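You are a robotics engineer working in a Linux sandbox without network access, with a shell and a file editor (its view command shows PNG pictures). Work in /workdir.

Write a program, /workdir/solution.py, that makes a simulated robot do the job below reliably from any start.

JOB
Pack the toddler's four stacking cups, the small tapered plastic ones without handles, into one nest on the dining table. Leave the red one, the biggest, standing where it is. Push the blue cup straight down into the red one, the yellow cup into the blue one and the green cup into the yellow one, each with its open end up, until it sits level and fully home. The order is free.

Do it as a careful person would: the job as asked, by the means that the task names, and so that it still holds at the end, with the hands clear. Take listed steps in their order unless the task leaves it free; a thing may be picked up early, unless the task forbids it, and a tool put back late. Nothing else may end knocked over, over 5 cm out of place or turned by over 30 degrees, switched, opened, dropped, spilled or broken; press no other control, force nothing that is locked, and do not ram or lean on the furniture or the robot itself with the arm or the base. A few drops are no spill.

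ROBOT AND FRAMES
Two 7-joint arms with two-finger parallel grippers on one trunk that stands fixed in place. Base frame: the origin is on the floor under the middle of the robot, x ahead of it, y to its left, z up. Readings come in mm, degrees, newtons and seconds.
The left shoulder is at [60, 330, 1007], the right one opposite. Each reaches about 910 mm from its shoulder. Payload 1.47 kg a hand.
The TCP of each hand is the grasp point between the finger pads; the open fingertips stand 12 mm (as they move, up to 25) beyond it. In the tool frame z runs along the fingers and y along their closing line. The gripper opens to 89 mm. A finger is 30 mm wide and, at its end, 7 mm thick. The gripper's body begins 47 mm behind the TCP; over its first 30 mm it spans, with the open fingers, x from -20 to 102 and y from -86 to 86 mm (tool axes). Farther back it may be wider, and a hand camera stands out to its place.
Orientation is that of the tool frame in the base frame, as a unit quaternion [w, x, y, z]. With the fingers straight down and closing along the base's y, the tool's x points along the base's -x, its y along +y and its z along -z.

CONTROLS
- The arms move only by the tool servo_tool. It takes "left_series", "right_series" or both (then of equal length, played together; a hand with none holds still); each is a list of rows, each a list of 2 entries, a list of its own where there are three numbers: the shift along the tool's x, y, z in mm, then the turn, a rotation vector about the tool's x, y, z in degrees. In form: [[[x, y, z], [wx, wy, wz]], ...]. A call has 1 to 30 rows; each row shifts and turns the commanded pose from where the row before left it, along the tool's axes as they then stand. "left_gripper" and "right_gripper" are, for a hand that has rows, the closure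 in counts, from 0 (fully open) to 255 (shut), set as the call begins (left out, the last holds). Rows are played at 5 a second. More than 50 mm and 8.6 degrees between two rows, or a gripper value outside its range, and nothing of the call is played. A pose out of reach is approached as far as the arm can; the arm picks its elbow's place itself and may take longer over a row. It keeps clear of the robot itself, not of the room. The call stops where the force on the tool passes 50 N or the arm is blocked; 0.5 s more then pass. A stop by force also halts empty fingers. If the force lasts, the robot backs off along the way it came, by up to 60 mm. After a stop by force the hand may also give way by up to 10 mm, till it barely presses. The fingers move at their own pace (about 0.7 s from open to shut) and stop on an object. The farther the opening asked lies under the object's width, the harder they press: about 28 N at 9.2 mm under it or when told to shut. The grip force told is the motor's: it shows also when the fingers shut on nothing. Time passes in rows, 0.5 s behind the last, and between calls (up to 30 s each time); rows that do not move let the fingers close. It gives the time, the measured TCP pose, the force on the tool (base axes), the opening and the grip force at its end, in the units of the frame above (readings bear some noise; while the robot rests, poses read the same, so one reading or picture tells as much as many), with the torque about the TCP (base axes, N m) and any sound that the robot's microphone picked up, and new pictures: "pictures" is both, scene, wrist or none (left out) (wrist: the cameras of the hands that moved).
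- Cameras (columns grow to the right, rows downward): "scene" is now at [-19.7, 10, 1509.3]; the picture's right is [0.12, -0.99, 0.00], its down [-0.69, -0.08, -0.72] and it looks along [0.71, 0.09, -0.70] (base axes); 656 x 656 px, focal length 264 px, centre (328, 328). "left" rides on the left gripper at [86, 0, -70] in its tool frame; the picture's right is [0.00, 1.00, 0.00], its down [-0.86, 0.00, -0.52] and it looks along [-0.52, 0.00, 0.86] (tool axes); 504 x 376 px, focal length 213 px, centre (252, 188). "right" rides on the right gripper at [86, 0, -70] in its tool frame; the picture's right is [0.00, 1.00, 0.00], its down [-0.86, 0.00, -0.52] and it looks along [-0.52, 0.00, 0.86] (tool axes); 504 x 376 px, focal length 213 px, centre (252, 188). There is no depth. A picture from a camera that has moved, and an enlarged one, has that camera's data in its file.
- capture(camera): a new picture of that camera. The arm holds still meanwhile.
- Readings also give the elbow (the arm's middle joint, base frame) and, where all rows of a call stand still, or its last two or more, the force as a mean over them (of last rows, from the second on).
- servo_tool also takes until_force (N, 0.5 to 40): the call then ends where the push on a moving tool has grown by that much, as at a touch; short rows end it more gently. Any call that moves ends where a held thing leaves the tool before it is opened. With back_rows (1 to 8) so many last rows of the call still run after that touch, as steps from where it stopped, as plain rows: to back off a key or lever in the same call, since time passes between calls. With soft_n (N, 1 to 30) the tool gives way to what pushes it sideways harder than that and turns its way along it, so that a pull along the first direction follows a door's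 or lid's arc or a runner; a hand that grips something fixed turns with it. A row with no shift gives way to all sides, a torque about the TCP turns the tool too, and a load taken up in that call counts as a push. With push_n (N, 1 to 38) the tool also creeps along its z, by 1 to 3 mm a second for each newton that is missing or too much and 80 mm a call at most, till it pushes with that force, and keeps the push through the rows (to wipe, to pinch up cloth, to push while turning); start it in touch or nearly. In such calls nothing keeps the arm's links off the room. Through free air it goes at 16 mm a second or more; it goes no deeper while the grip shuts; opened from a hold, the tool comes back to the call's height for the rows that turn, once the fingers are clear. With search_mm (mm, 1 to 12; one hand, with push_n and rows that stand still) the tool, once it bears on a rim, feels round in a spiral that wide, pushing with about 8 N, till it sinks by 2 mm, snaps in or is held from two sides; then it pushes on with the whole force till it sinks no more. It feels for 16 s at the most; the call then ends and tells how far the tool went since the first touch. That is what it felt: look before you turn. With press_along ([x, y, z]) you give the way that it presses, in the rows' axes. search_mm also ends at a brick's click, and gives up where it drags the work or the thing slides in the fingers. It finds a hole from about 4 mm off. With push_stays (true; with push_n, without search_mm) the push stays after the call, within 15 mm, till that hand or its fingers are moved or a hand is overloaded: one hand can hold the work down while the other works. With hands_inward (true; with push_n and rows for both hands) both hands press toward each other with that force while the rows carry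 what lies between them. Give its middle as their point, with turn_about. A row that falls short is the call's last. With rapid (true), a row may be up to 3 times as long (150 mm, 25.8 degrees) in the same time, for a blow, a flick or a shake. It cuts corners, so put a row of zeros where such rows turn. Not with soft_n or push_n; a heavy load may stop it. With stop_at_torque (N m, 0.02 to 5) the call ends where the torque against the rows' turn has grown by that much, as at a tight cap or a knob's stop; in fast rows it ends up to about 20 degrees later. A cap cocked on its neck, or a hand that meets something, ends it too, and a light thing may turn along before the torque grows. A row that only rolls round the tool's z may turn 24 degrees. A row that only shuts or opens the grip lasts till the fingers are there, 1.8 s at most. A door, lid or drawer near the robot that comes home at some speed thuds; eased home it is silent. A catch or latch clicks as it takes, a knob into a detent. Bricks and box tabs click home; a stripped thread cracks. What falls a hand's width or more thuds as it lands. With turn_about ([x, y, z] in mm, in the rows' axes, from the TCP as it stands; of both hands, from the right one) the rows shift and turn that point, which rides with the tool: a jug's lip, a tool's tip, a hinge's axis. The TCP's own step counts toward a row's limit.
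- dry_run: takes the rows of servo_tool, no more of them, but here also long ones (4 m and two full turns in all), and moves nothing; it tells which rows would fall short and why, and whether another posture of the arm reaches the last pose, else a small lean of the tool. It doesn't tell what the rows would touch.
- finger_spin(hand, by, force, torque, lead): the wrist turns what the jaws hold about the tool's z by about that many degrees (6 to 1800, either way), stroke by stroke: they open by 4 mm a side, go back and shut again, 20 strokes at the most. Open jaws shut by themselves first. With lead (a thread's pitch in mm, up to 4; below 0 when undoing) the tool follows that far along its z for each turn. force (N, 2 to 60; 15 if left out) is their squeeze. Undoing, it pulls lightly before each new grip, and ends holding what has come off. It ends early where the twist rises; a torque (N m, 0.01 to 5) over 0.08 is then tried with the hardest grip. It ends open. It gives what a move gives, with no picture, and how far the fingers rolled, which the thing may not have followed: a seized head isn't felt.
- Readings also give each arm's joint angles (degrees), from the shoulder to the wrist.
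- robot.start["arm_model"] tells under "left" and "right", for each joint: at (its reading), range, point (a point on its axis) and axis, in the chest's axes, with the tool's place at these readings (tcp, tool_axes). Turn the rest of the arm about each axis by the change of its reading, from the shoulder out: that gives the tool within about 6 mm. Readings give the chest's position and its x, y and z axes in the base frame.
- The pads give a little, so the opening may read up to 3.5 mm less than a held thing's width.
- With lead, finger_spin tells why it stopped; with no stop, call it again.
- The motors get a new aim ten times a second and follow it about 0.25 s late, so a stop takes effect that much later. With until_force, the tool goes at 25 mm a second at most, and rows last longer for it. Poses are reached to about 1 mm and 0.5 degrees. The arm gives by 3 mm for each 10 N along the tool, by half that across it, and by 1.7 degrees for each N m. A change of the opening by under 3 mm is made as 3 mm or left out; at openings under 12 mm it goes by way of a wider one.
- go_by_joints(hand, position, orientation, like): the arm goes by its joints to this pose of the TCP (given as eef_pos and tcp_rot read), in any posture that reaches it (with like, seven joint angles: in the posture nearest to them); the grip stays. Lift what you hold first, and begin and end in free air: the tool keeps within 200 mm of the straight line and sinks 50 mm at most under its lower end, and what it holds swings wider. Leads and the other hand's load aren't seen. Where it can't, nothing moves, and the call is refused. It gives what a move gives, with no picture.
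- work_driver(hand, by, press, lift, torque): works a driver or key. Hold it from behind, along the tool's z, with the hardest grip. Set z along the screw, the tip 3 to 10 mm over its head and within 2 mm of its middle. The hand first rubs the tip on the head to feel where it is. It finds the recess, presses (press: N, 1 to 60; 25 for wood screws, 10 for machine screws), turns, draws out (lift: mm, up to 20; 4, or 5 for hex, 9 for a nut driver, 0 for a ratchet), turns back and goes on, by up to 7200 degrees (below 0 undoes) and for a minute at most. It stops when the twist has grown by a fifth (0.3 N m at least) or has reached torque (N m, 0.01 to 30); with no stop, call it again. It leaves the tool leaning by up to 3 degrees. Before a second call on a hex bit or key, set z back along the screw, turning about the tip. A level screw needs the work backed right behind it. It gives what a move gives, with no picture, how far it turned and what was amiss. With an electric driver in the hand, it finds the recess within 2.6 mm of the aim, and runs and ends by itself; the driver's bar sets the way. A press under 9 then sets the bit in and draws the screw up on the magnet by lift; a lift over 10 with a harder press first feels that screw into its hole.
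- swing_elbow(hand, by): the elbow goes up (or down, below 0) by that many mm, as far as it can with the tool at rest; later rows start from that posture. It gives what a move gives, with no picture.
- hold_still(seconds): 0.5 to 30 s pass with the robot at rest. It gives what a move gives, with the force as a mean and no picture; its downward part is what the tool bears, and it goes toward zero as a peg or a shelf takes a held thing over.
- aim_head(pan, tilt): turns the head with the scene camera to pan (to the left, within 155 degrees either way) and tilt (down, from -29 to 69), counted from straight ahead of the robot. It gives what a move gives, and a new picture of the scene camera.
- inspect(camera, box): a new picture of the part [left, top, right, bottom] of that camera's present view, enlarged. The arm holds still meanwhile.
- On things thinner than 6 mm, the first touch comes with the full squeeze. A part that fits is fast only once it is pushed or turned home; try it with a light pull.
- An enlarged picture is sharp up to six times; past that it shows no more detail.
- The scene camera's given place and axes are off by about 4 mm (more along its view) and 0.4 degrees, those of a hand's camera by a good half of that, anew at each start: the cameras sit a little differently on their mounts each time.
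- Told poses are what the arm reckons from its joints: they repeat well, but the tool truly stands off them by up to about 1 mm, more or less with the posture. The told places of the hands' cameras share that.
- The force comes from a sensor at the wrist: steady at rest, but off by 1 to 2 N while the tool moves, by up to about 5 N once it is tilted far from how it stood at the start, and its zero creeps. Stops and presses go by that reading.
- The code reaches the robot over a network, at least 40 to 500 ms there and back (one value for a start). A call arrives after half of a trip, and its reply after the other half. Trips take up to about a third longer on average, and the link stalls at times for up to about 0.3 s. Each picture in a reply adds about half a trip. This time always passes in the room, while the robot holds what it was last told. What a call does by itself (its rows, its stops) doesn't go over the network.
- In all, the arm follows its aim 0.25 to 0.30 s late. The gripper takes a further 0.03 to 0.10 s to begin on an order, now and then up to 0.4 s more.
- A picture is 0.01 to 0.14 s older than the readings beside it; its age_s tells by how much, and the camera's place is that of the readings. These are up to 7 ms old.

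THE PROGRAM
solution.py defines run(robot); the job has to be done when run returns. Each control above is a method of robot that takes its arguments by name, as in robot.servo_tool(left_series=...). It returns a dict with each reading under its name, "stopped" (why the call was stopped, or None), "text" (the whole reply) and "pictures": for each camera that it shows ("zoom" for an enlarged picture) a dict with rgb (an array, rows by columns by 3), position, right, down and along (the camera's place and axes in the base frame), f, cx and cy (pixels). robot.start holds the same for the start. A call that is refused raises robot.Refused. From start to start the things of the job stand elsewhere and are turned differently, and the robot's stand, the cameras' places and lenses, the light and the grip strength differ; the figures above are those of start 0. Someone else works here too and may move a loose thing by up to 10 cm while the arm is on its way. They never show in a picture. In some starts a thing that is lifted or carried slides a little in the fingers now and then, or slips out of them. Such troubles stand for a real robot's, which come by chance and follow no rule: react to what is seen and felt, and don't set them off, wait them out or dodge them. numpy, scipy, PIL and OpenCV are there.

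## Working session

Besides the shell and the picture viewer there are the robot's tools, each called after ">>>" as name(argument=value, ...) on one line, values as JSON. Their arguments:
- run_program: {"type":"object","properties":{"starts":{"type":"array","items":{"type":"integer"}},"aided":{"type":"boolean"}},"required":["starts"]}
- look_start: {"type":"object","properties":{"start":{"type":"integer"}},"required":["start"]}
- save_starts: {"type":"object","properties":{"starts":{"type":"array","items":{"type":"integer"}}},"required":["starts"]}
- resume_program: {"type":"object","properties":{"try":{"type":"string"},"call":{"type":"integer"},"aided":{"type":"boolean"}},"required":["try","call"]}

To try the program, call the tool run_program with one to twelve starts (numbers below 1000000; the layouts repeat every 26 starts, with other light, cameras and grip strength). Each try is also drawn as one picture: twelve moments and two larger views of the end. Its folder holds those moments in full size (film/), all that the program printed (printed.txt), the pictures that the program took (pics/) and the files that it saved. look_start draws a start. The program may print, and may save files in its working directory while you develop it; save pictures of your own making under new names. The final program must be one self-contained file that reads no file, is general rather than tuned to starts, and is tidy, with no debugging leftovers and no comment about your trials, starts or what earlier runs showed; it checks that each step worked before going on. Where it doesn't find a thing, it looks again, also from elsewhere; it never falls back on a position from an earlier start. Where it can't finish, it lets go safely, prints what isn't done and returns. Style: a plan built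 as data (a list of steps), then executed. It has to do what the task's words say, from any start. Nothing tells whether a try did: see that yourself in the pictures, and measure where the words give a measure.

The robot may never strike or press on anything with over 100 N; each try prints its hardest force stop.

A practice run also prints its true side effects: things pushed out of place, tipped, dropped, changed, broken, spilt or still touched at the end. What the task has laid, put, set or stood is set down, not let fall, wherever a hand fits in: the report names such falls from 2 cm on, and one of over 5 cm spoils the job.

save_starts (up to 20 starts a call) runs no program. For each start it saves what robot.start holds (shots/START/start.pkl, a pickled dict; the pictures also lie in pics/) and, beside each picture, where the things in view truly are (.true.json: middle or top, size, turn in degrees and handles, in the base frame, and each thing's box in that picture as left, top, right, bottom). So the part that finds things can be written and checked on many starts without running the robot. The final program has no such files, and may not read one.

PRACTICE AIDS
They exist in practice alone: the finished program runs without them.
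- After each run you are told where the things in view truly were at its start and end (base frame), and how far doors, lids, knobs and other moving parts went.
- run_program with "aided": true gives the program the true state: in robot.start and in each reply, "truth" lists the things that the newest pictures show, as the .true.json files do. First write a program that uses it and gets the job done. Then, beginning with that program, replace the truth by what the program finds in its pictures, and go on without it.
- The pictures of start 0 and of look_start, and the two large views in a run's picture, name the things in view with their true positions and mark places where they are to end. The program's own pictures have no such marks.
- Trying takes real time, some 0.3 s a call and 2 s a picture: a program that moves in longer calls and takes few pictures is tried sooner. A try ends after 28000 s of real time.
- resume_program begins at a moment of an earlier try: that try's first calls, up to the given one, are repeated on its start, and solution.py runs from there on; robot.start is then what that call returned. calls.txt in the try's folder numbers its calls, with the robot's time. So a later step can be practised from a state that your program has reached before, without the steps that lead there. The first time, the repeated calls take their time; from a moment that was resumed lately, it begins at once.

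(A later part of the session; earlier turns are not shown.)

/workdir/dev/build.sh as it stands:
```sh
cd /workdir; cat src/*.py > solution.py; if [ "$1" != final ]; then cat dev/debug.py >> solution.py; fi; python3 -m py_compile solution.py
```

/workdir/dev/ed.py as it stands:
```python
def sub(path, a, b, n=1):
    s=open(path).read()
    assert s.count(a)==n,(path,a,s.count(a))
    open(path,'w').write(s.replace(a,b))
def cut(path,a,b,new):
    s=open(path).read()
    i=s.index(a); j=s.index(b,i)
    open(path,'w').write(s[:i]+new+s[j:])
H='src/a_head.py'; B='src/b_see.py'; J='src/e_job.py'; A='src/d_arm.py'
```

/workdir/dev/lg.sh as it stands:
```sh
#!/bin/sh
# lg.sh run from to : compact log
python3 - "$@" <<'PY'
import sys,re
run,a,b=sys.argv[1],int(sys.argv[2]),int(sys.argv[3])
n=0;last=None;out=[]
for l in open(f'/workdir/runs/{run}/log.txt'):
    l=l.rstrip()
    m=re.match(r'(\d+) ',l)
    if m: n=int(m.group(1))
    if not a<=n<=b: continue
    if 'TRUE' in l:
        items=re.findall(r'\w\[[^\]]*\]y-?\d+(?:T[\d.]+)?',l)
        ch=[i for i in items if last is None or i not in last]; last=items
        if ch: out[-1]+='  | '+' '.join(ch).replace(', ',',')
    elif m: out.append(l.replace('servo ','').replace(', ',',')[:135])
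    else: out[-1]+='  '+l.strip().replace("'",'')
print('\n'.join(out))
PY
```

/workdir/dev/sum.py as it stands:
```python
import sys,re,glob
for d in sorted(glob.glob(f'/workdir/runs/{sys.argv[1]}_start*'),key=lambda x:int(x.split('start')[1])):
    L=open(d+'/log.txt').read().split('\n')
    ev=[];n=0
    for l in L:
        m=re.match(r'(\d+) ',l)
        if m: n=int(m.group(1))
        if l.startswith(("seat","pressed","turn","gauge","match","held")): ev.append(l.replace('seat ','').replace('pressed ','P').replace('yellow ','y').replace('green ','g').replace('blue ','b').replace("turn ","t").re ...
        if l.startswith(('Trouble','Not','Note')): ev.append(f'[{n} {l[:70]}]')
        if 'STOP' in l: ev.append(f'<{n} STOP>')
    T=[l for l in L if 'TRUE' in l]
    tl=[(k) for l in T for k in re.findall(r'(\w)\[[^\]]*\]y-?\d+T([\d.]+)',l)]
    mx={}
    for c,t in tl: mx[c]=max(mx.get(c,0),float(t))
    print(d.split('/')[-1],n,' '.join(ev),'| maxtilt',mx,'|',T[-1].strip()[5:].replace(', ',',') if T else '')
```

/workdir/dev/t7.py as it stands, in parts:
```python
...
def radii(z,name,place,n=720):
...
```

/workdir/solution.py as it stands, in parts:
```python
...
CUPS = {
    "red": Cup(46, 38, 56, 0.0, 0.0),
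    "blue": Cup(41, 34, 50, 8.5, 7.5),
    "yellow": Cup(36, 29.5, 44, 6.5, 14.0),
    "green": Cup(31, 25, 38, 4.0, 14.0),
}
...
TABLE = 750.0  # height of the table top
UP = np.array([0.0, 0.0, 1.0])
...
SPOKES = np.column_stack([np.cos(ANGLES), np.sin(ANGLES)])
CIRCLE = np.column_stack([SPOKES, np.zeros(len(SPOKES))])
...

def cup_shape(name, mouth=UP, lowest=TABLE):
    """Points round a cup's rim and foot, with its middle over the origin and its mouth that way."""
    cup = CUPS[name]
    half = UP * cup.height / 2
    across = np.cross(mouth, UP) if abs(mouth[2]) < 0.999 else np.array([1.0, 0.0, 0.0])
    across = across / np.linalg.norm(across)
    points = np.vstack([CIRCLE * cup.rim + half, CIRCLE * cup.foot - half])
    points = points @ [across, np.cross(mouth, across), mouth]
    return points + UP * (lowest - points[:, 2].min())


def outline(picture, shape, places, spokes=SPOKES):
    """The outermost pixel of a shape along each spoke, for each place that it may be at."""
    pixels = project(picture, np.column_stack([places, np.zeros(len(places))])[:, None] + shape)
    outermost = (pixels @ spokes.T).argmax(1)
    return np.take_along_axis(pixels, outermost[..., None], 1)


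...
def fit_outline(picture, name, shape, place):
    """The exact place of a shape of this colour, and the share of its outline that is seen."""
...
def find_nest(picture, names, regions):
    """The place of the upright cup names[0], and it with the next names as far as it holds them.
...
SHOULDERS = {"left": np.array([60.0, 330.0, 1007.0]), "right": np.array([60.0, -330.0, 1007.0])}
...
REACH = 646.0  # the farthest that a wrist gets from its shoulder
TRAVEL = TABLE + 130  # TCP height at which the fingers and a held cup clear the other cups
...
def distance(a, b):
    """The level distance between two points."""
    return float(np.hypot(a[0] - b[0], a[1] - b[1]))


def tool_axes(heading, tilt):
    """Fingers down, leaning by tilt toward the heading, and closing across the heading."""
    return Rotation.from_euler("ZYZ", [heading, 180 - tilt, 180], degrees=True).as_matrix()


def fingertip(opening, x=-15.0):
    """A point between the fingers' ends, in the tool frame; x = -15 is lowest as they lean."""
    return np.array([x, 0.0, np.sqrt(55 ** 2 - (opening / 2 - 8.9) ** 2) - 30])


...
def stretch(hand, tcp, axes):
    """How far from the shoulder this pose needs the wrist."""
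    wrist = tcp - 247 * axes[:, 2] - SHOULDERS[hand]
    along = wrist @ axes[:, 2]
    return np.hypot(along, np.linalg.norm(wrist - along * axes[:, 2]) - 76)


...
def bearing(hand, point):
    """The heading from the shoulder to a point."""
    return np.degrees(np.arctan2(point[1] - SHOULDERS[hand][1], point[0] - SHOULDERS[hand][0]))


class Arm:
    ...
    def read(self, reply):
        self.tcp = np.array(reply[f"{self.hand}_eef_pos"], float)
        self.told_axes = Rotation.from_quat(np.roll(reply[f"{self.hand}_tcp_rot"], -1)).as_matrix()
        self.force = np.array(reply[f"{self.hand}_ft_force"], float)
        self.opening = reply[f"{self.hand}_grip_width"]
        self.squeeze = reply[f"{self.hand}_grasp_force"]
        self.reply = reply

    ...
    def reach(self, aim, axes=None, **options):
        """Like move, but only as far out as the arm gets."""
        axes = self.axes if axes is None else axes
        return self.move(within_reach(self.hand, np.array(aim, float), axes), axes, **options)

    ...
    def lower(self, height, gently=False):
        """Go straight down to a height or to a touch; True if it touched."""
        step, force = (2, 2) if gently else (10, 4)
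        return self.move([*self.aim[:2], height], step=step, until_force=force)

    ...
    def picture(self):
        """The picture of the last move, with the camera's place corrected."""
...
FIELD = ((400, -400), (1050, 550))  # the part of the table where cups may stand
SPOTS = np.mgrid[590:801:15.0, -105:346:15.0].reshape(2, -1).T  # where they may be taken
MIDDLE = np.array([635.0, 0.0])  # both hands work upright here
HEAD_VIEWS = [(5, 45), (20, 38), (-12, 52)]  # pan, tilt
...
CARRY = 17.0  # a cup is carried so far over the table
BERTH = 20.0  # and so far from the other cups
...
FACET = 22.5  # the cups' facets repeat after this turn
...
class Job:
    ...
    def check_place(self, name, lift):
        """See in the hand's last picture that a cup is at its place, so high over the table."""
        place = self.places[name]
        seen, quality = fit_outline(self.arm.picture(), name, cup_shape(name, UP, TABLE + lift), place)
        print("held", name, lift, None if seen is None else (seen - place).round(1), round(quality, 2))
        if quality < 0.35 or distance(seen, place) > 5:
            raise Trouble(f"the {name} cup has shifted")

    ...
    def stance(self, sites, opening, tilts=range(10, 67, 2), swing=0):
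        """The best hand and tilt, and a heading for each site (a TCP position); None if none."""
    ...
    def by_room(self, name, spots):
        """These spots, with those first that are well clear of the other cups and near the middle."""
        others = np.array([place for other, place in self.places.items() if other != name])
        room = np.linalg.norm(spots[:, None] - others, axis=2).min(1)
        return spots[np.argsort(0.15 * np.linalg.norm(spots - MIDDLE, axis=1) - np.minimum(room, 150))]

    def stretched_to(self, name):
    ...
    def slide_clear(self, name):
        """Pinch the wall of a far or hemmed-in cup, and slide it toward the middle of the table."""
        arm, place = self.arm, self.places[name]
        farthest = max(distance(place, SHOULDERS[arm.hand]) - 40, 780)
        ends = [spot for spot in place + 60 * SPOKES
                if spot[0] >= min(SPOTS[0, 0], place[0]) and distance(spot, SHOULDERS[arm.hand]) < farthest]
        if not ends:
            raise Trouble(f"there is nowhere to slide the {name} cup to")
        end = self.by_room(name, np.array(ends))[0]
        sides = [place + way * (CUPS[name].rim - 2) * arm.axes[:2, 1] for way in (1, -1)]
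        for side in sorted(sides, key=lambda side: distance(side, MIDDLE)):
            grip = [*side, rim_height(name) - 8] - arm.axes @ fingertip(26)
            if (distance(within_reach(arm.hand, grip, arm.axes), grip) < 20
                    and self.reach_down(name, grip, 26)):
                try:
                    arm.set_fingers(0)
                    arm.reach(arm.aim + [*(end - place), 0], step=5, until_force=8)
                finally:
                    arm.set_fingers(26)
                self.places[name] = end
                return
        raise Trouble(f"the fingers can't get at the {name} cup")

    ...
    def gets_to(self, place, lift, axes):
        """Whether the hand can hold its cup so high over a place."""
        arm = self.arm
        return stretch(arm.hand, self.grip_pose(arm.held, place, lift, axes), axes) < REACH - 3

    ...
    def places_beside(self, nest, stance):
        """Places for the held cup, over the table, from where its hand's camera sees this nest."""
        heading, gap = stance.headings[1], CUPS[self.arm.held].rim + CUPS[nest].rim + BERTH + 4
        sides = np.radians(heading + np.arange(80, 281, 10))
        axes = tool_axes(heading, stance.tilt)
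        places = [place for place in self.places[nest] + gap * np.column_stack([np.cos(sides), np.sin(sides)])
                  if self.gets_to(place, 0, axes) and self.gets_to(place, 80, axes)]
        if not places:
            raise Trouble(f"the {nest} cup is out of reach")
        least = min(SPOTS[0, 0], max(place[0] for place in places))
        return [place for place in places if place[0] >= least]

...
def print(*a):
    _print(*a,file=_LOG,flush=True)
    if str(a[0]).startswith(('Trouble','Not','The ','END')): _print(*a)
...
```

```bash
cd /workdir && python3 dev/sum.py 063
```

```text
063_start90 118 held y0 [-0.2 -0.3] 0.94 held y0 [-0.1 -0.3] 0.94 held y17.0 [-0.1 -0.5] 0.85 Gleft [665.   0.] -0.4 y-0.2 Py-0.1 held g0 [-0.3 -0. ] 0.77 held g0 [-0.1 -0. ] 0.77 held g17.0 [0.2 0.2] 0.65 g0.2 Pg0.3 held b0 [0.3 0.3] 1.0 held b0 [0.2 0.2] 1.0 held b17.0 [ 0.8 -0.2] 0.85 match [7.2, 8.2, 8.7, 7.7, 5.9, 4.8] 8.4 Gleft [770.  15.] -0.4 b0.1 Pb-0.2 b0.1 Pb-0.2 | maxtilt {'y': 2.0} | b[836,58,783]y-70 r[836,58,778]y-105 y[836,58,786]y145 g[836,58,787]y-25
063_start104 186 held y0 [-0.2 -0.1] 1.0 held y0 [-0.1  0. ] 1.0 held y17.0 [-0.5  0.2] 0.81 Gleft [635.  60.] 0.2 y4.6 t11.25 y5.5 t-5.625 y6.8 t-11.25 y-0.2 Py-0.2 held g0 [-0.1 -0.3] 0.73 held g0 [ 0.2 -0.5] 0.77 held g17.0 [ 1.  -1.6] 0.56 [92 Trouble: the green cup didn't go into the yellow one.] held g0 [ 1.  -0.2] 0.85 held g0 [ 0.1 -0.3] 0.73 held g17.0 [ 1.1 -0.8] 0.62 g0.5 Pg0.3 held b0 [0.2 0.4] 1.0 held b0 [0.5 0.7] 1.0 held b17.0 [ 2.  -1.5] 0.83 match [5.2, 4.7, 4.5, 4.4, 5.2, 7.4] -1.6 Gright [710. -45.] 0.0 b0.2 Pb-0.2 b0.1 Pb-0.1 | maxtilt {'y': 1.0, 'g': 6.0} | b[784,-85,783]y-37 r[784,-85,778]y-2 y[784,-85,786]y108 g[784,-85,788]y-62
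063_start105 142 held y0 [ 0.1 -0.5] 0.77 held y0 [ 0.4 -0.4] 0.65 <11 STOP> [11 Trouble: the left arm didn't arrive: stopped in row 13 (left hand): th] held y0 [-0.2 -0.4] 0.75 held y0 [-0.6 -0.1] 0.73 held y17.0 [-0.   0.4] 0.67 Gleft [680.  30.] 0.2 y6.3 t11.25 y0.2 Py0.3 held g0 [ 0.1 -0.6] 0.75 held g0 [-0.2 -0.3] 0.73 held g17.0 [ 1.3 -0.5] 0.67 g0.3 Pg0.1 held b0 [ 0.1 -0.5] 1.0 held b0 [ 0.  -0.6] 1.0 held b17.0 [ 0.1 -0.3] 0.94 match [5.1, 5.6, 6.9, 7.6, 8.6, 8.5] -6.2 Gleft [710. 105.] 0.4 b0.3 Pb0.0 b0.0 Pb-0.1 | maxtilt {'y': 2.0, 'b': 2.0, 'g': 2.0} | b[783,70,783]y5 r[783,70,778]y-4 y[783,70,786]y-139 g[783,70,787]y120
063_start106 160 held y0 [ 0.7 -0.2] 1.0 held y0 [ 1. -0.] 0.96 held y17.0 [ 0.7 -0.8] 0.77 Gright [710. -60.] -0.1 y0.0 Py0.1 held g0 [-0.5 -0.7] 1.0 held g0 [-0.8 -0.7] 0.96 held g17.0 [-1.3 -2.2] 0.79 [45 Trouble: the blue cup is moving.] held g0 [0.  0.3] 1.0 held g0 [-0.1  0.8] 0.83 held g17.0 [0.9 0.7] 0.69 g2.5 Pg0.2 held b0 [ 0.3 -0.5] 1.0 held b0 [ 0.6 -0.5] 1.0 held b17.0 [3.2 1.2] 0.79 match [10.2, 6.0, 5.8, 6.5, 6.9, 6.2] 0.7 Gright [755.  15.] -0.0 b2.4 Pb2.4 b4.3 t11.25 b-0.1 Pb-0.2 b0.0 Pb-0.1 | maxtilt {'b': 2.0, 'y': 2.0, 'g': 2.0} | b[820,-30,783]y-170 r[820,-30,778]y-90 y[820,-30,786]y135 g[820,-30,788]y100
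063_start107 137 held b0 [0.3 0. ] 1.0 held b0 [ 0.3 -0.1] 0.9 held b17.0 [0.3 0.6] 0.75 held y0 [ 0.3 -0.3] 1.0 held y0 [ 0.1 -0.5] 0.94 held y17.0 [ 1.  -0.5] 0.75 Gleft [590.  60.] -0.3 y0.0 Py0.2 held g0 None 0.0 [49 Trouble: the green cup has shifted.] held g0 [ 0.2 -0.2] 0.73 held g0 [0.6 0.1] 0.71 held g17.0 [ 1.8 -1. ] 0.58 g0.4 Pg0.3 held b0 [ 0.1 -0.1] 1.0 held b0 [ 0.3 -0.1] 1.0 held b17.0 [0.6 0.5] 0.9 match [4.3, 4.3, 4.2, 5.8, 7.3, 8.2] -4.3 Gleft [695. 210.] -0.1 b0.1 Pb0.3 b0.1 Pb-0.1 | maxtilt {'b': 1.0, 'y': 1.0, 'g': 1.0, 'r': 1.0} | b[613,216,783]y43 r[613,216,778]y-12 y[613,216,786]y-82 g[613,216,788]y133
063_start108 156 held y0 [-0.5 -0.1] 0.98 held y0 [ 0.2 -0.4] 0.79 held y17.0 [0.3 0.5] 0.79 Gleft [650. -15.] 0.0 y4.1 t11.25 y0.1 Py0.0 held g0 [-0.3 -0.5] 0.79 held g0 [-0.3 -0.6] 0.83 held g17.0 [ 1.4 -0.2] 0.58 g0.4 Pg0.4 held b0 [-0.4 -0.1] 1.0 held b0 [-0.2 -0.1] 1.0 held b17.0 [1.  2.4] 0.98 match [10.8, 10.5, 8.2, 8.1, 8.8, 9.3] 2.3 Gleft [785.  60.] 0.2 b2.7 Pb2.6 b6.5 t11.25 b0.1 Pb-0.3 b-0.1 Pb-0.1 | maxtilt {'y': 4.0, 'g': 4.0, 'b': 4.0, 'r': 1.0} | b[840,2,783]y27 r[840,2,778]y-118 y[840,2,786]y81 g[840,2,787]y-88
063_start109 174 held y0 None 0.0 [8 Trouble: the yellow cup has shifted.] held y0 [ 0.2 -0.1] 0.96 held y0 [1.1 0.1] 0.73 held y76.0 [ 1.3 -1. ] 0.73 Gleft [590.  30.] 0.1 y0.1 Py-0.2 held g0 [ 0.3 -0.1] 0.73 held g0 [ 0.6 -0.1] 0.73 held g17.0 [ 0.8 -0.4] 0.6 g0.3 Pg0.8 g0.4 Pg0.5 held b0 [ 0.1 -0.1] 1.0 held b0 [ 0.6 -0.2] 1.0 [81 Trouble: the blue cup isn't in the fingers.] y-0.0 Py0.2 y0.1 Py-0.0 g0.0 Pg0.1 held b0 [0.3 0. ] 1.0 held b0 [ 0.1 -0.3] 0.98 held b17.0 [ 0.9 -0.3] 0.75 match [7.3, 7.3, 7.5, 7.3, 7.3, 7.3] 9.4 Gleft [740.  60.] -0.1 b0.2 Pb0.2 b0.2 Pb0.1 | maxtilt {'b': 1.0, 'y': 1.0, 'g': 1.0} | b[810,94,783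]y-119 r[810,94,778]y141 y[810,94,786]y-129 g[810,94,787]y106
063_start110 154 held y0 [ 0.5 -0.1] 1.0 held y0 [ 0.6 -0. ] 0.88 held y17.0 [ 1.2 -0.7] 0.77 Gleft [635.   0.] 0.0 y6.0 t11.25 y0.0 Py0.0 held g0 [0.3 0.3] 1.0 held g0 [0.1 0.1] 1.0 held g17.0 [-0.4  2.2] 0.6 Gright [635.   0.] 0.6 g3.5 Pg3.0 g2.9 Pg2.1 g0.3 Pg0.0 held b0 [0.1 0.3] 1.0 held b0 [0.3 0.3] 1.0 held b17.0 [1.5 1. ] 0.88 match [5.8, 7.1, 6.5, 5.4, 5.1, 6.0] 5.8 Gright [755. -45.] 0.6 b0.2 Pb0.0 b0.0 Pb-0.1 | maxtilt {'g': 2.0, 'b': 1.0, 'y': 1.0} | b[811,14,783]y20 r[811,14,778]y-79 y[811,14,786]y101 g[811,14,787]y-135
063_start111 145 held b0 [0.  0.2] 1.0 held b0 [ 0.  -0.2] 0.96 held b17.0 [ 2.8 -0.6] 0.77 held y0 [-0.3 -0.1] 0.77 held y0 [ 0.3 -0.1] 0.73 held y17.0 [ 1.6 -0.3] 0.73 Gleft [605.  15.] 0.3 y4.1 t11.25 y-0.1 Py-0.3 held g0 [ 0.8 -1.1] 0.94 held g0 [ 0.8 -0.5] 0.98 held g17.0 [ 0.6 -0.7] 0.62 g2.7 Pg0.5 held b0 [0.  0.3] 1.0 held b0 [-0.1  0.2] 1.0 held b17.0 [-0.3  1.7] 0.83 match [5.3, 5.2, 5.3, 5.7, 5.6, 5.4] -7.0 Gright [770. -15.] -0.3 b0.2 Pb0.0 b0.0 Pb-0.3 | maxtilt {'b': 2.0, 'y': 2.0, 'g': 2.0} | b[838,-54,783]y-147 r[838,-54,778]y-92 y[838,-54,786]y-47 g[838,-54,787]y-102
063_start112 170 held y0 [ 0.5 -0.1] 1.0 held y0 [0.5 0. ] 1.0 held y17.0 [ 1.7 -0. ] 0.96 Gright [680. -90.] 0.1 y0.2 Py0.4 held g0 [0.5 0.4] 0.92 held g0 [0.1 0. ] 1.0 held g17.0 [0.9 0. ] 0.67 g4.6 t11.25 <61 STOP> g4.6 t-5.625 g5.4 t-11.25 g-0.5 Pg-0.8 held b0 [ 0.2 -0.3] 1.0 held b0 [ 0.  -0.4] 1.0 held b17.0 [1.4 0.5] 0.94 match [4.5, 4.1, 5.1, 4.9, 4.1, 5.3] -7.5 Gleft [665. 195.] -0.0 b0.1 Pb0.1 b0.1 Pb-0.1 | maxtilt {'y': 1.0, 'g': 1.0, 'r': 1.0} | b[738,173,783]y-21 r[738,173,778]y169 y[738,173,786]y-146 g[738,173,788]y-91
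063_start113 128 held y0 [ 0.3 -0.2] 0.94 held y0 [ 0.3 -0.2] 0.79 held y17.0 [ 0.8 -0.8] 0.85 Gright [695. -75.] -0.7 y0.5 Py0.5 held g0 None 0.0 [39 Trouble: the green cup has shifted.] held g0 [ 0.2 -0.2] 0.85 held g0 [ 0.6 -0.4] 0.83 held g17.0 [0.4 0.5] 0.6 g0.1 Pg0.2 held b0 [ 0.2 -0.4] 1.0 held b0 [-0.  -0.5] 1.0 held b17.0 [-0.2 -0.3] 0.9 match [5.9, 3.3, 3.6, 3.9, 5.1, 4.8] -1.7 Gright [590.  75.] -0.5 b0.1 Pb0.1 b-0.1 Pb0.0 | maxtilt {'y': 1.0, 'r': 1.0} | b[616,155,783]y-2 r[616,155,778]y-82 y[616,155,786]y-127 g[616,155,788]y-72
063_start114 211 held b0 [ 0.6 -0. ] 1.0 held b0 [0.7 0.1] 1.0 held b17.0 [-0.1  0.7] 0.81 held y0 None 0.0 [22 Trouble: the yellow cup has shifted.] held y0 [0.  0.1] 1.0 held y0 [0.3 0.3] 1.0 held y17.0 [-0.2 -0.1] 1.0 Gleft [650. -60.] -2.3 y-0.2 Py-0.3 held g0 [ 0.9 -0. ] 0.83 held g0 [ 1.1 -0.2] 0.88 held g17.0 [ 1.6 -0.1] 0.6 g5.8 t11.25 g-0.3 Pg-0.3 held b0 [ 0.6 -0.4] 1.0 held b0 [ 0.5 -0.5] 1.0 <102 STOP> [102 Trouble: the left arm didn't arrive: stopped in row 1 (left hand): the] y-0.2 Py-0.2 y-0.1 Py-0.1 g0.0 Pg-0.3 held b0 [ 0.9 -0.3] 1.0 held b0 [ 1.2 -0.7] 1.0 held b17.0 [ 1.9 -1.1] 0.88 match [5.6, 5.7, 5.9, 6.2, 5.7, 5.6] -10.6 Gleft [680. -30.] -1.8 b4.3 t11.25 b0.1 Pb0.4 b0.0 Pb0.0 | maxtilt {'b': 1.0, 'g': 1.0, 'y': 1.0} | b[604,9,783]y86 r[604,9,778]y31 y[604,9,786]y96 g[604,9,788]y-4
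```

```bash
cd /workdir && n=$(grep -n "didn't go into" runs/063_start104/log.txt | head -1 | cut -d: -f1); echo $n; sh dev/lg.sh 063_start104 55 110
```

```text
228
55 push_home.twist.set_fingers l t143.2 [610.5,-17.9,830.6] F[0.3,-0.2,0.3] w78.5 g0.0  | b[604,-14,775]y-27 r[784,-85,778]y-2 y[604,-14,785]y131T1 g[734,30,769]y-2
56 push_home.twist.rise.reach l t144.6 [609.6,-17.7,879.3] F[0.3,-0.1,0.2] w78.5 g0.0
57 press_down.push_points.approach.reach l t146.5 [603.5,-14.6,880.0] F[0.2,0.0,0.2] w88.7 g0.1  see [green] [733.9  29.7] 0.79  see [blue, yellow] [604.6 -14.1] 0.65
58 push_home.press_down.feel l t149.2 [604.5,-14.6,879.7] F[0.1,0.1,0.2] w0.0 g22.4
59 push_home.press_down.feel.lower l t153.7 [604.6,-13.9,795.8] F[0.2,-0.2,0.2] w0.0 g22.6
60 push_home.press_down.feel.lower l t155.8 [605.0,-14.6,791.8] F[0.1,0.1,0.7] w0.0 g23.0 TOUCH  | y[604,-14,785]y131  seat yellow 6.8
61 push_home.press_down.rise.reach l t157.3 [604.2,-14.0,880.0] F[0.1,0.0,0.4] w0.0 g22.1  turn -11.25
62 push_home.twist.approach.reach l t159.3 [603.9,-13.7,880.3] F[0.2,-0.2,0.2] w88.7 g0.2  see [green] [733.3  30.2] 0.98  see [blue, yellow] [604.1 -13.7] 0.77
63 push_home.twist.reach l t160.8 [610.0,-17.5,879.8] F[0.2,-0.2,0.3] w78.9 g0.0
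64 push_home.twist.reach l t163.7 [610.5,-16.7,830.4] F[0.2,-0.2,0.3] w78.9 g0.0
65 push_home.twist.lower l t165.5 [610.4,-16.7,822.6] F[0.3,-0.2,0.2] w78.9 g0.1
66 push_home.twist.set_fingers l t167.5 [610.6,-17.1,823.2] F[0.0,-0.2,0.8] w66.3 g18.5  | b[605,-14,775]y-26 y[605,-14,785]y131
67 push_home.twist l t168.6 [610.5,-16.8,826.2] F[0.2,-0.3,0.1] w66.3 g18.1  | y[605,-14,788]y131
68 hold_ push_home.twist  | y[605,-14,789]y131
69 push_home.twist l t190.7 [610.6,-17.0,829.3] F[0.3,0.0,-0.1] w66.3 g18.2  | y[605,-14,791]y131
70 push_home.twist l t192.0 [610.1,-18.3,829.1] F[0.0,0.0,0.1] w66.3 g18.2  | y[605,-14,791]y120
71 push_home.twist.set_fingers l t193.9 [610.0,-18.2,829.1] F[0.1,-0.1,0.3] w78.5 g0.1  | b[605,-14,775]y-25 y[605,-14,778]y120
72 push_home.twist.rise.reach l t195.2 [609.3,-18.4,880.1] F[-0.1,0.0,0.2] w78.5 g0.1
73 press_down.push_points.approach.reach l t197.2 [603.9,-13.7,879.6] F[0.3,-0.1,0.3] w88.4 g0.1  see [green] [733.7  29.4] 0.81  see [blue, yellow] [605.  -14.1] 0.98
74 push_home.press_down.feel l t199.3 [605.0,-13.5,880.0] F[0.1,-0.1,0.3] w0.0 g20.8
75 push_home.press_down.feel.lower l t203.6 [603.9,-13.9,795.6] F[0.0,-0.1,0.1] w0.0 g21.5
76 push_home.press_down.feel.lower l t206.1 [604.4,-14.0,784.8] F[0.5,-0.3,0.8] w0.0 g20.4 TOUCH  seat yellow -0.2
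77 push_home.press_down.press l t207.6 [604.4,-14.2,786.9] F[0.2,-0.1,0.2] w0.0 g21.2
78 push_home.press_down.press l t211.3 [603.8,-13.6,785.0] F[0.4,0.1,0.7] w0.0 g20.6 TOUCH  | b[604,-13,775]y-25 y[604,-13,778]y120
79 push_home.press_down.press l t212.5 [604.8,-13.4,788.2] F[0.3,0.0,0.2] w0.0 g20.8
80 push_home.press_down.feel.lower l t214.2 [604.9,-13.7,784.8] F[0.3,-0.1,0.8] w0.0 g20.3 TOUCH  pressed yellow -0.2
81 push_home.press_down.rise.reach l t215.8 [604.4,-13.7,880.2] F[0.3,-0.1,0.5] w0.0 g20.5
82 put_into.pick.approach.reach l t218.0 [732.7,29.6,879.8] F[0.2,0.0,0.3] w88.7 g0.0  see [red] [783.5 -84.3] 0.62  see [blue, yellow] [604.4 -13.4] 0.58  see [green] [733.5  30.3] 0.85
83 put_into.pick.reach_down.reach l t219.6 [734.9,28.5,880.1] F[0.2,0.0,0.2] w76.8 g0.1
84 put_into.pick.reach_down.reach l t223.3 [735.6,28.9,817.8] F[0.3,-0.1,0.3] w76.8 g0.1  held green 0 [-0.1 -0.3] 0.73
85 put_into.pick.reach_down.reach l t225.4 [735.8,29.1,797.3] F[0.3,-0.1,0.4] w76.8 g0.1  held green 0 [ 0.2 -0.5] 0.77
86 put_into.pick.set_fingers l t227.7 [735.7,29.0,797.7] F[0.3,-0.1,0.8] w57.1 g22.9
87 put_into.pick.carry.reach l t229.7 [735.1,28.6,813.7] F[0.3,-0.1,0.2] w57.1 g22.8  | g[734,30,785]y-2  route [733.5408829  30.2559921] [670.  57.] True
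88 put_into.convey.carry.reach l t232.6 [671.4,54.5,815.0] F[0.2,-0.3,0.1] w57.1 g22.8  | g[670,56,786]y-10  held green 17.0 [ 1.  -1.6] 0.56  see [blue, yellow] [605.7 -12.9] 0.69
89 put_into.carry.reach l t234.5 [672.0,55.5,867.2] F[0.3,0.0,0.0] w57.1 g22.9  | g[671,57,838]y-10
90 put_into.carry.reach l t237.0 [608.1,-14.9,867.4] F[0.2,0.0,0.2] w56.8 g27.3  | g[607,-13,842]y-10T4
91 put_into.carry.reach l t238.1 [607.3,-15.1,856.0] F[0.2,0.0,-0.1] w56.8 g27.5  | g[607,-13,830]y-10T4
92 put_into.lower l t240.1 [608.6,-15.0,843.2] F[0.3,-0.2,0.5] w56.8 g27.2 TOUCH  | b[605,-14,775]y-25 y[605,-14,778]y120 g[608,-13,817]y-10T4  Trouble: the green cup didnt go into the yellow one.
93 recover.set_down.rise.reach l t241.3 [607.9,-15.0,880.2] F[0.3,-0.2,0.0] w56.8 g27.8  | g[607,-13,854]y-10T4
94 recover.set_down l t243.4 [671.3,55.1,879.5] F[0.4,0.0,0.0] w56.8 g27.2  | g[670,58,859]y-10T5
95 recover.set_down.lower l t247.2 [672.1,55.5,804.3] F[0.3,-0.2,0.0] w56.4 g27.1  | g[670,59,788]y-10T6
96 recover.set_down.lower l t249.6 [671.9,55.6,790.9] F[0.3,-0.1,0.1] w56.4 g26.5  | g[670,59,775]y-10T6
97 recover.set_down.let_go l t251.5 [671.9,55.6,791.0] F[0.3,-0.1,0.3] w69.4 g0.1  | g[672,60,769]y-9
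98 recover.set_down.rise.reach l t253.0 [672.1,54.9,879.8] F[0.5,-0.2,0.6] w69.4 g0.1
99 survey.park l t255.5 [500.3,252.9,979.3] F[0.3,0.1,0.2] w69.4 g0.0
100 go_by survey.park l t257.4 [329.9,449.9,1080.8] F[0.1,0.0,0.8] w69.4 g0.1 J[-31.4,-51.9,-0.2,144.6,10.9,70.2,-33.5]
101 aim_h survey.<genexpr>.views
102 inspe survey.<genexpr>.views  see [red] [783.3 -83. ] 1.0  see [blue] [603.1 -11.7] 1.0  see [blue, yellow] [603.1 -11.7] 1.0  see [green] [669.4  62. ] 1.0
103 put_into.pick.approach.reach l t264.0 [670.1,57.2,879.9] F[0.3,0.0,0.2] w88.7 g0.0  see [blue, yellow] [604.6 -12.9] 0.6  see [green] [670.7  59.6] 0.9
104 put_into.pick.reach_down.reach l t265.8 [673.7,60.2,880.0] F[0.2,0.0,0.4] w76.2 g0.0
105 put_into.pick.reach_down.reach l t269.4 [673.6,60.6,816.9] F[0.4,-0.1,0.4] w76.2 g0.0  held green 0 [ 1.  -0.2] 0.85
106 put_into.pick.reach_down.reach l t271.6 [673.4,60.0,796.7] F[0.3,-0.1,0.3] w76.2 g0.1  held green 0 [ 0.1 -0.3] 0.73
107 put_into.pick.set_fingers l t273.9 [673.4,59.9,797.1] F[0.5,-0.3,1.0] w58.1 g26.4
108 put_into.pick.carry.reach l t275.2 [674.1,60.4,815.0] F[0.2,0.0,0.2] w58.1 g26.7  | g[672,60,787]y-9  route [670.69595546  59.58648433] [670.  58.] True
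109 put_into.convey.carry.reach l t278.0 [673.1,56.4,814.4] F[0.3,-0.2,0.0] w58.1 g26.7  | g[671,58,786]y-57  held green 17.0 [ 1.1 -0.8] 0.62  see [blue, yellow] [605.2 -13. ] 0.75
110 put_into.carry.reach l t279.8 [672.7,57.3,867.6] F[0.1,-0.3,0.3] w57.5 g25.8  | g[671,59,839]y-56
```

```bash
cd /workdir && cp -r src old/src_063 && python3 - <<'EOF'
import re
p='src/e_job.py'
L=open(p).read().split('\n')
out=[l for l in L if not re.match(r'\s*print\("(held|route|match|gauge|seat|pressed|turn)"',l)]
print(len(L)-len(out),'removed')
open(p,'w').write('\n'.join(out))
EOF
sh dev/build.sh final; grep -n "print(" solution.py; awk 'length>100{print FILENAME": "FNR": "length": "$0}' solution.py; wc -l solution.py; python3 -m pyflakes solution.py 2>&1 | head
```

```text
7 removed
906:                print(f"Trouble: {trouble}.")
931:                print("The four cups are nested and pressed home.")
934:            print(f"Trouble: {trouble}.")
936:    print(f"Not done: {', '.join(job.undone()) or 'the finished nest could not be checked'}.")
solution.py: 148: 106:     mouth = np.linspace(0.3, 1, 30)[:, None, None] * CIRCLE * (cup.rim - 3) + [*place, TABLE + cup.height]
solution.py: 363: 104:             picture["position"] = picture["position"] + self.told_axes @ np.median(self.mount_errors, 0)
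solution.py: 454: 108:             found = next(filter(None, (find_nest(picture, missing, regions) for picture in pictures)), None)
solution.py: 478: 103:         seen, quality = fit_outline(self.arm.picture(), name, cup_shape(name, UP, TABLE + lift), place)
solution.py: 515: 103:             need = max(stretch(hand, np.array([*site[:2], z]), tool_axes(outward + aside + turn, tilt))
solution.py: 568: 104:         """Lower the fingers to a TCP position, watching the cup there; False if they meet something."""
solution.py: 579: 102:         """These spots, with those first that are well clear of the other cups and near the middle."""
solution.py: 582: 103:         return spots[np.argsort(0.15 * np.linalg.norm(spots - MIDDLE, axis=1) - np.minimum(room, 150))]
solution.py: 594: 108:                 if spot[0] >= min(SPOTS[0, 0], place[0]) and distance(spot, SHOULDERS[arm.hand]) < farthest]
solution.py: 642: 107:         bends = [spot for spot in SPOTS if self.gets_to(spot, CARRY, tool_axes(bearing(hand, spot), tilt))]
solution.py: 684: 106:         """Whether a hand can reach down into a cup at this place, and carry between it and the others."""
solution.py: 706: 110:         places = [place for place in self.places[nest] + gap * np.column_stack([np.cos(sides), np.sin(sides)])
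solution.py: 730: 101:         highest = np.angle(np.dot(heights, np.exp(2j * np.pi * turns / FACET))) / (2 * np.pi) * FACET
solution.py: 796: 111:                     and not self.crowding(tcp, arm.axes, 0) and stretch(arm.hand, tcp, arm.axes) < REACH - 10):
solution.py: 831: 111:         grip, release = ([*self.places[nest], level] - axes @ fingertip(width - 3) for axes in (before, after))
solution.py: 833: 104:         sticks_out = arm.reach(grip + 8 * UP, step=10, until_force=3) or arm.lower(grip[2], gently=True)
solution.py: 851: 103:         """Press a cup while that gets it deeper, unless it rides high; how far it is over its seat."""
solution.py: 889: 106:         return [f"the {name} cup isn't pressed home" for name in list(CUPS)[1:] if name not in self.seats]
936 solution.py
python3.13: No module named pyflakes
```

```bash
cd /workdir && python3 - <<'EOF'
import sys; sys.path.insert(0,'dev')
from ed import *
sub(B,'''    mouth = np.linspace(0.3, 1, 30)[:, None, None] * CIRCLE * (cup.rim - 3) + [*place, TABLE + cup.height]
''','''    radii = np.linspace(0.3, 1, 30) * (cup.rim - 3)
    mouth = radii[:, None, None] * CIRCLE + [*place, TABLE + cup.height]
''')
sub(A,'''            picture["position"] = picture["position"] + self.told_axes @ np.median(self.mount_errors, 0)
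''','''            correction = self.told_axes @ np.median(self.mount_errors, 0)
            picture["position"] = picture["position"] + correction
''')
sub(J,'''            found = next(filter(None, (find_nest(picture, missing, regions) for picture in pictures)), None)
''','''            finds = (find_nest(picture, missing, regions) for picture in pictures)
            found = next(filter(None, finds), None)
''')
sub(J,'''        place = self.places[name]
        seen, quality = fit_outline(self.arm.picture(), name, cup_shape(name, UP, TABLE + lift), place)
''','''        place = self.places[name]
        seen, quality = fit_outline(self.arm.picture(), name, cup_shape(name) + lift * UP, place)
''')
cut(B,'def cup_shape(','def outline(','''def cup_shape(name):
    """Points round the rim and foot of a cup that stands on the table, over the origin."""
    cup = CUPS[name]
    return np.vstack([CIRCLE * cup.rim + UP * cup.height, CIRCLE * cup.foot]) + UP * TABLE


''')
sub(J,'''            need = max(stretch(hand, np.array([*site[:2], z]), tool_axes(outward + aside + turn, tilt))
                       for z in (site[2], TRAVEL) for turn in {-swing, swing})
            if need < REACH + 5:
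                crowding = self.crowding(site, tool_axes(outward + aside, tilt), opening)
                strain = max(0.0, need - REACH + 14)
                choices.append((2 * crowding + 5 * strain + 0.1 * abs(aside), outward + aside))
''','''            heading = outward + aside
            need = max(stretch(hand, np.array([*site[:2], z]), tool_axes(heading + turn, tilt))
                       for z in (site[2], TRAVEL) for turn in {-swing, swing})
            if need < REACH + 5:
                crowding = self.crowding(site, tool_axes(heading, tilt), opening)
                strain = max(0.0, need - REACH + 14)
                choices.append((2 * crowding + 5 * strain + 0.1 * abs(aside), heading))
''')
sub(J,'''"""Lower the fingers to a TCP position, watching the cup there; False if they meet something."""''',
'''"""Lower the TCP to a position, watching the cup there; False if the hand is stopped."""''')
sub(J,'''"""These spots, with those first that are well clear of the other cups and near the middle."""''',
'''"""These spots, those first that are well clear of the other cups and near the middle."""''')
sub(J,'''        room = np.linalg.norm(spots[:, None] - others, axis=2).min(1)
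        return spots[np.argsort(0.15 * np.linalg.norm(spots - MIDDLE, axis=1) - np.minimum(room, 150))]
''','''        room = np.minimum(np.linalg.norm(spots[:, None] - others, axis=2).min(1), 150)
        return spots[np.argsort(0.15 * np.linalg.norm(spots - MIDDLE, axis=1) - room)]
''')
sub(J,'''        arm, place = self.arm, self.places[name]
        farthest = max(distance(place, SHOULDERS[arm.hand]) - 40, 780)
        ends = [spot for spot in place + 60 * SPOKES
                if spot[0] >= min(SPOTS[0, 0], place[0]) and distance(spot, SHOULDERS[arm.hand]) < farthest]
''','''        arm, place, shoulder = self.arm, self.places[name], SHOULDERS[self.arm.hand]
        farthest = max(distance(place, shoulder) - 40, 780)
        ends = [spot for spot in place + 60 * SPOKES
                if spot[0] >= min(FRONT, place[0]) and distance(spot, shoulder) < farthest]
''')
sub(J,'''SPOTS = np.mgrid[590:801:15.0, -105:346:15.0].reshape(2, -1).T  # where they may be taken
''','''FRONT = 590.0  # no cup is taken nearer to the table's edge than this
SPOTS = np.mgrid[FRONT:801:15.0, -105:346:15.0].reshape(2, -1).T  # where cups may be taken
''')
sub(J,'''least = min(SPOTS[0, 0], max(''','''least = min(FRONT, max(''')
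sub(J,'''        bends = [spot for spot in SPOTS if self.gets_to(spot, CARRY, tool_axes(bearing(hand, spot), tilt))]
''','''        bends = [spot for spot in SPOTS
                 if self.gets_to(spot, CARRY, tool_axes(bearing(hand, spot), tilt))]
''')
sub(J,'''"""Whether a hand can reach down into a cup at this place, and carry between it and the others."""''',
'''"""Whether a hand can reach down into a cup at this place, and carry the others there."""''')
sub(J,'''        heading, gap = stance.headings[1], CUPS[self.arm.held].rim + CUPS[nest].rim + BERTH + 4
        sides = np.radians(heading + np.arange(80, 281, 10))
        axes = tool_axes(heading, stance.tilt)
        places = [place for place in self.places[nest] + gap * np.column_stack([np.cos(sides), np.sin(sides)])
                  if self.gets_to(place, 0, axes) and self.gets_to(place, 80, axes)]
''','''        heading, gap = stance.headings[1], CUPS[self.arm.held].rim + CUPS[nest].rim + BERTH + 4
        sides = np.radians(heading + np.arange(80, 281, 10))
        ring = self.places[nest] + gap * np.column_stack([np.cos(sides), np.sin(sides)])
        axes = tool_axes(heading, stance.tilt)
        places = [place for place in ring
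                  if self.gets_to(place, 0, axes) and self.gets_to(place, 80, axes)]
''')
sub(J,'''        highest = np.angle(np.dot(heights, np.exp(2j * np.pi * turns / FACET))) / (2 * np.pi) * FACET
''','''        phase = np.angle(np.dot(heights, np.exp(2j * np.pi * turns / FACET)))
        highest = phase / (2 * np.pi) * FACET
''')
sub(J,'''                    and not self.crowding(tcp, arm.axes, 0) and stretch(arm.hand, tcp, arm.axes) < REACH - 10):
''','''                    and not self.crowding(tcp, arm.axes, 0)
                    and stretch(arm.hand, tcp, arm.axes) < REACH - 10):
''')
sub(J,'''        grip, release = ([*self.places[nest], level] - axes @ fingertip(width - 3) for axes in (before, after))
''','''        grip, release = ([*self.places[nest], level] - axes @ fingertip(width - 3)
                         for axes in (before, after))
''')
sub(J,'''        sticks_out = arm.reach(grip + 8 * UP, step=10, until_force=3) or arm.lower(grip[2], gently=True)
''','''        sticks_out = (arm.reach(grip + 8 * UP, step=10, until_force=3)
                      or arm.lower(grip[2], gently=True))
''')
sub(J,'''"""Press a cup while that gets it deeper, unless it rides high; how far it is over its seat."""''',
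'''"""Press a cup while that gets it deeper, unless it rides high; its height over its seat."""''')
sub(J,'''        return [f"the {name} cup isn't pressed home" for name in list(CUPS)[1:] if name not in self.seats]
''','''        return [f"the {name} cup isn't pressed home"
                for name in list(CUPS)[1:] if name not in self.seats]
''')
EOF
sh dev/build.sh final; awk 'length>100{print FILENAME": "FNR": "length": "$0}' solution.py; grep -n "cup_shape" solution.py
python3 - <<'EOF'
import ast,re
s=open('/workdir/solution.py').read()
t=ast.parse(s)
names=set()
for n in ast.walk(t):
    if isinstance(n,(ast.FunctionDef,ast.ClassDef)): names.add(n.name)
    if isinstance(n,ast.Name) and isinstance(n.ctx,ast.Store): names.add(n.id)
    if isinstance(n,ast.Attribute) and isinstance(n.ctx,ast.Store): names.add(n.attr)
    if isinstance(n,ast.arg): names.add(n.arg)
    if isinstance(n,ast.alias): names.add(n.asname or n.name)
print([n for n in names if len(re.findall(r'\b'+re.escape(n)+r'\b',s))<2])
# per function unused locals
for f in ast.walk(t):
    if isinstance(f,ast.FunctionDef):
        st={n.id for n in ast.walk(f) if isinstance(n,ast.Name) and isinstance(n.ctx,ast.Store)}|{a.arg for a in f.args.args}
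        ld={n.id for n in ast.walk(f) if isinstance(n,ast.Name) and isinstance(n.ctx,ast.Load)}
        if st-ld-{'_','self'}: print(f.name,st-ld)
EOF
```

```text
58:def cup_shape(name):
126:    shapes = [cup_shape(names[0])]
477:        seen, quality = fit_outline(self.arm.picture(), name, cup_shape(name) + lift * UP, place)
[]
```

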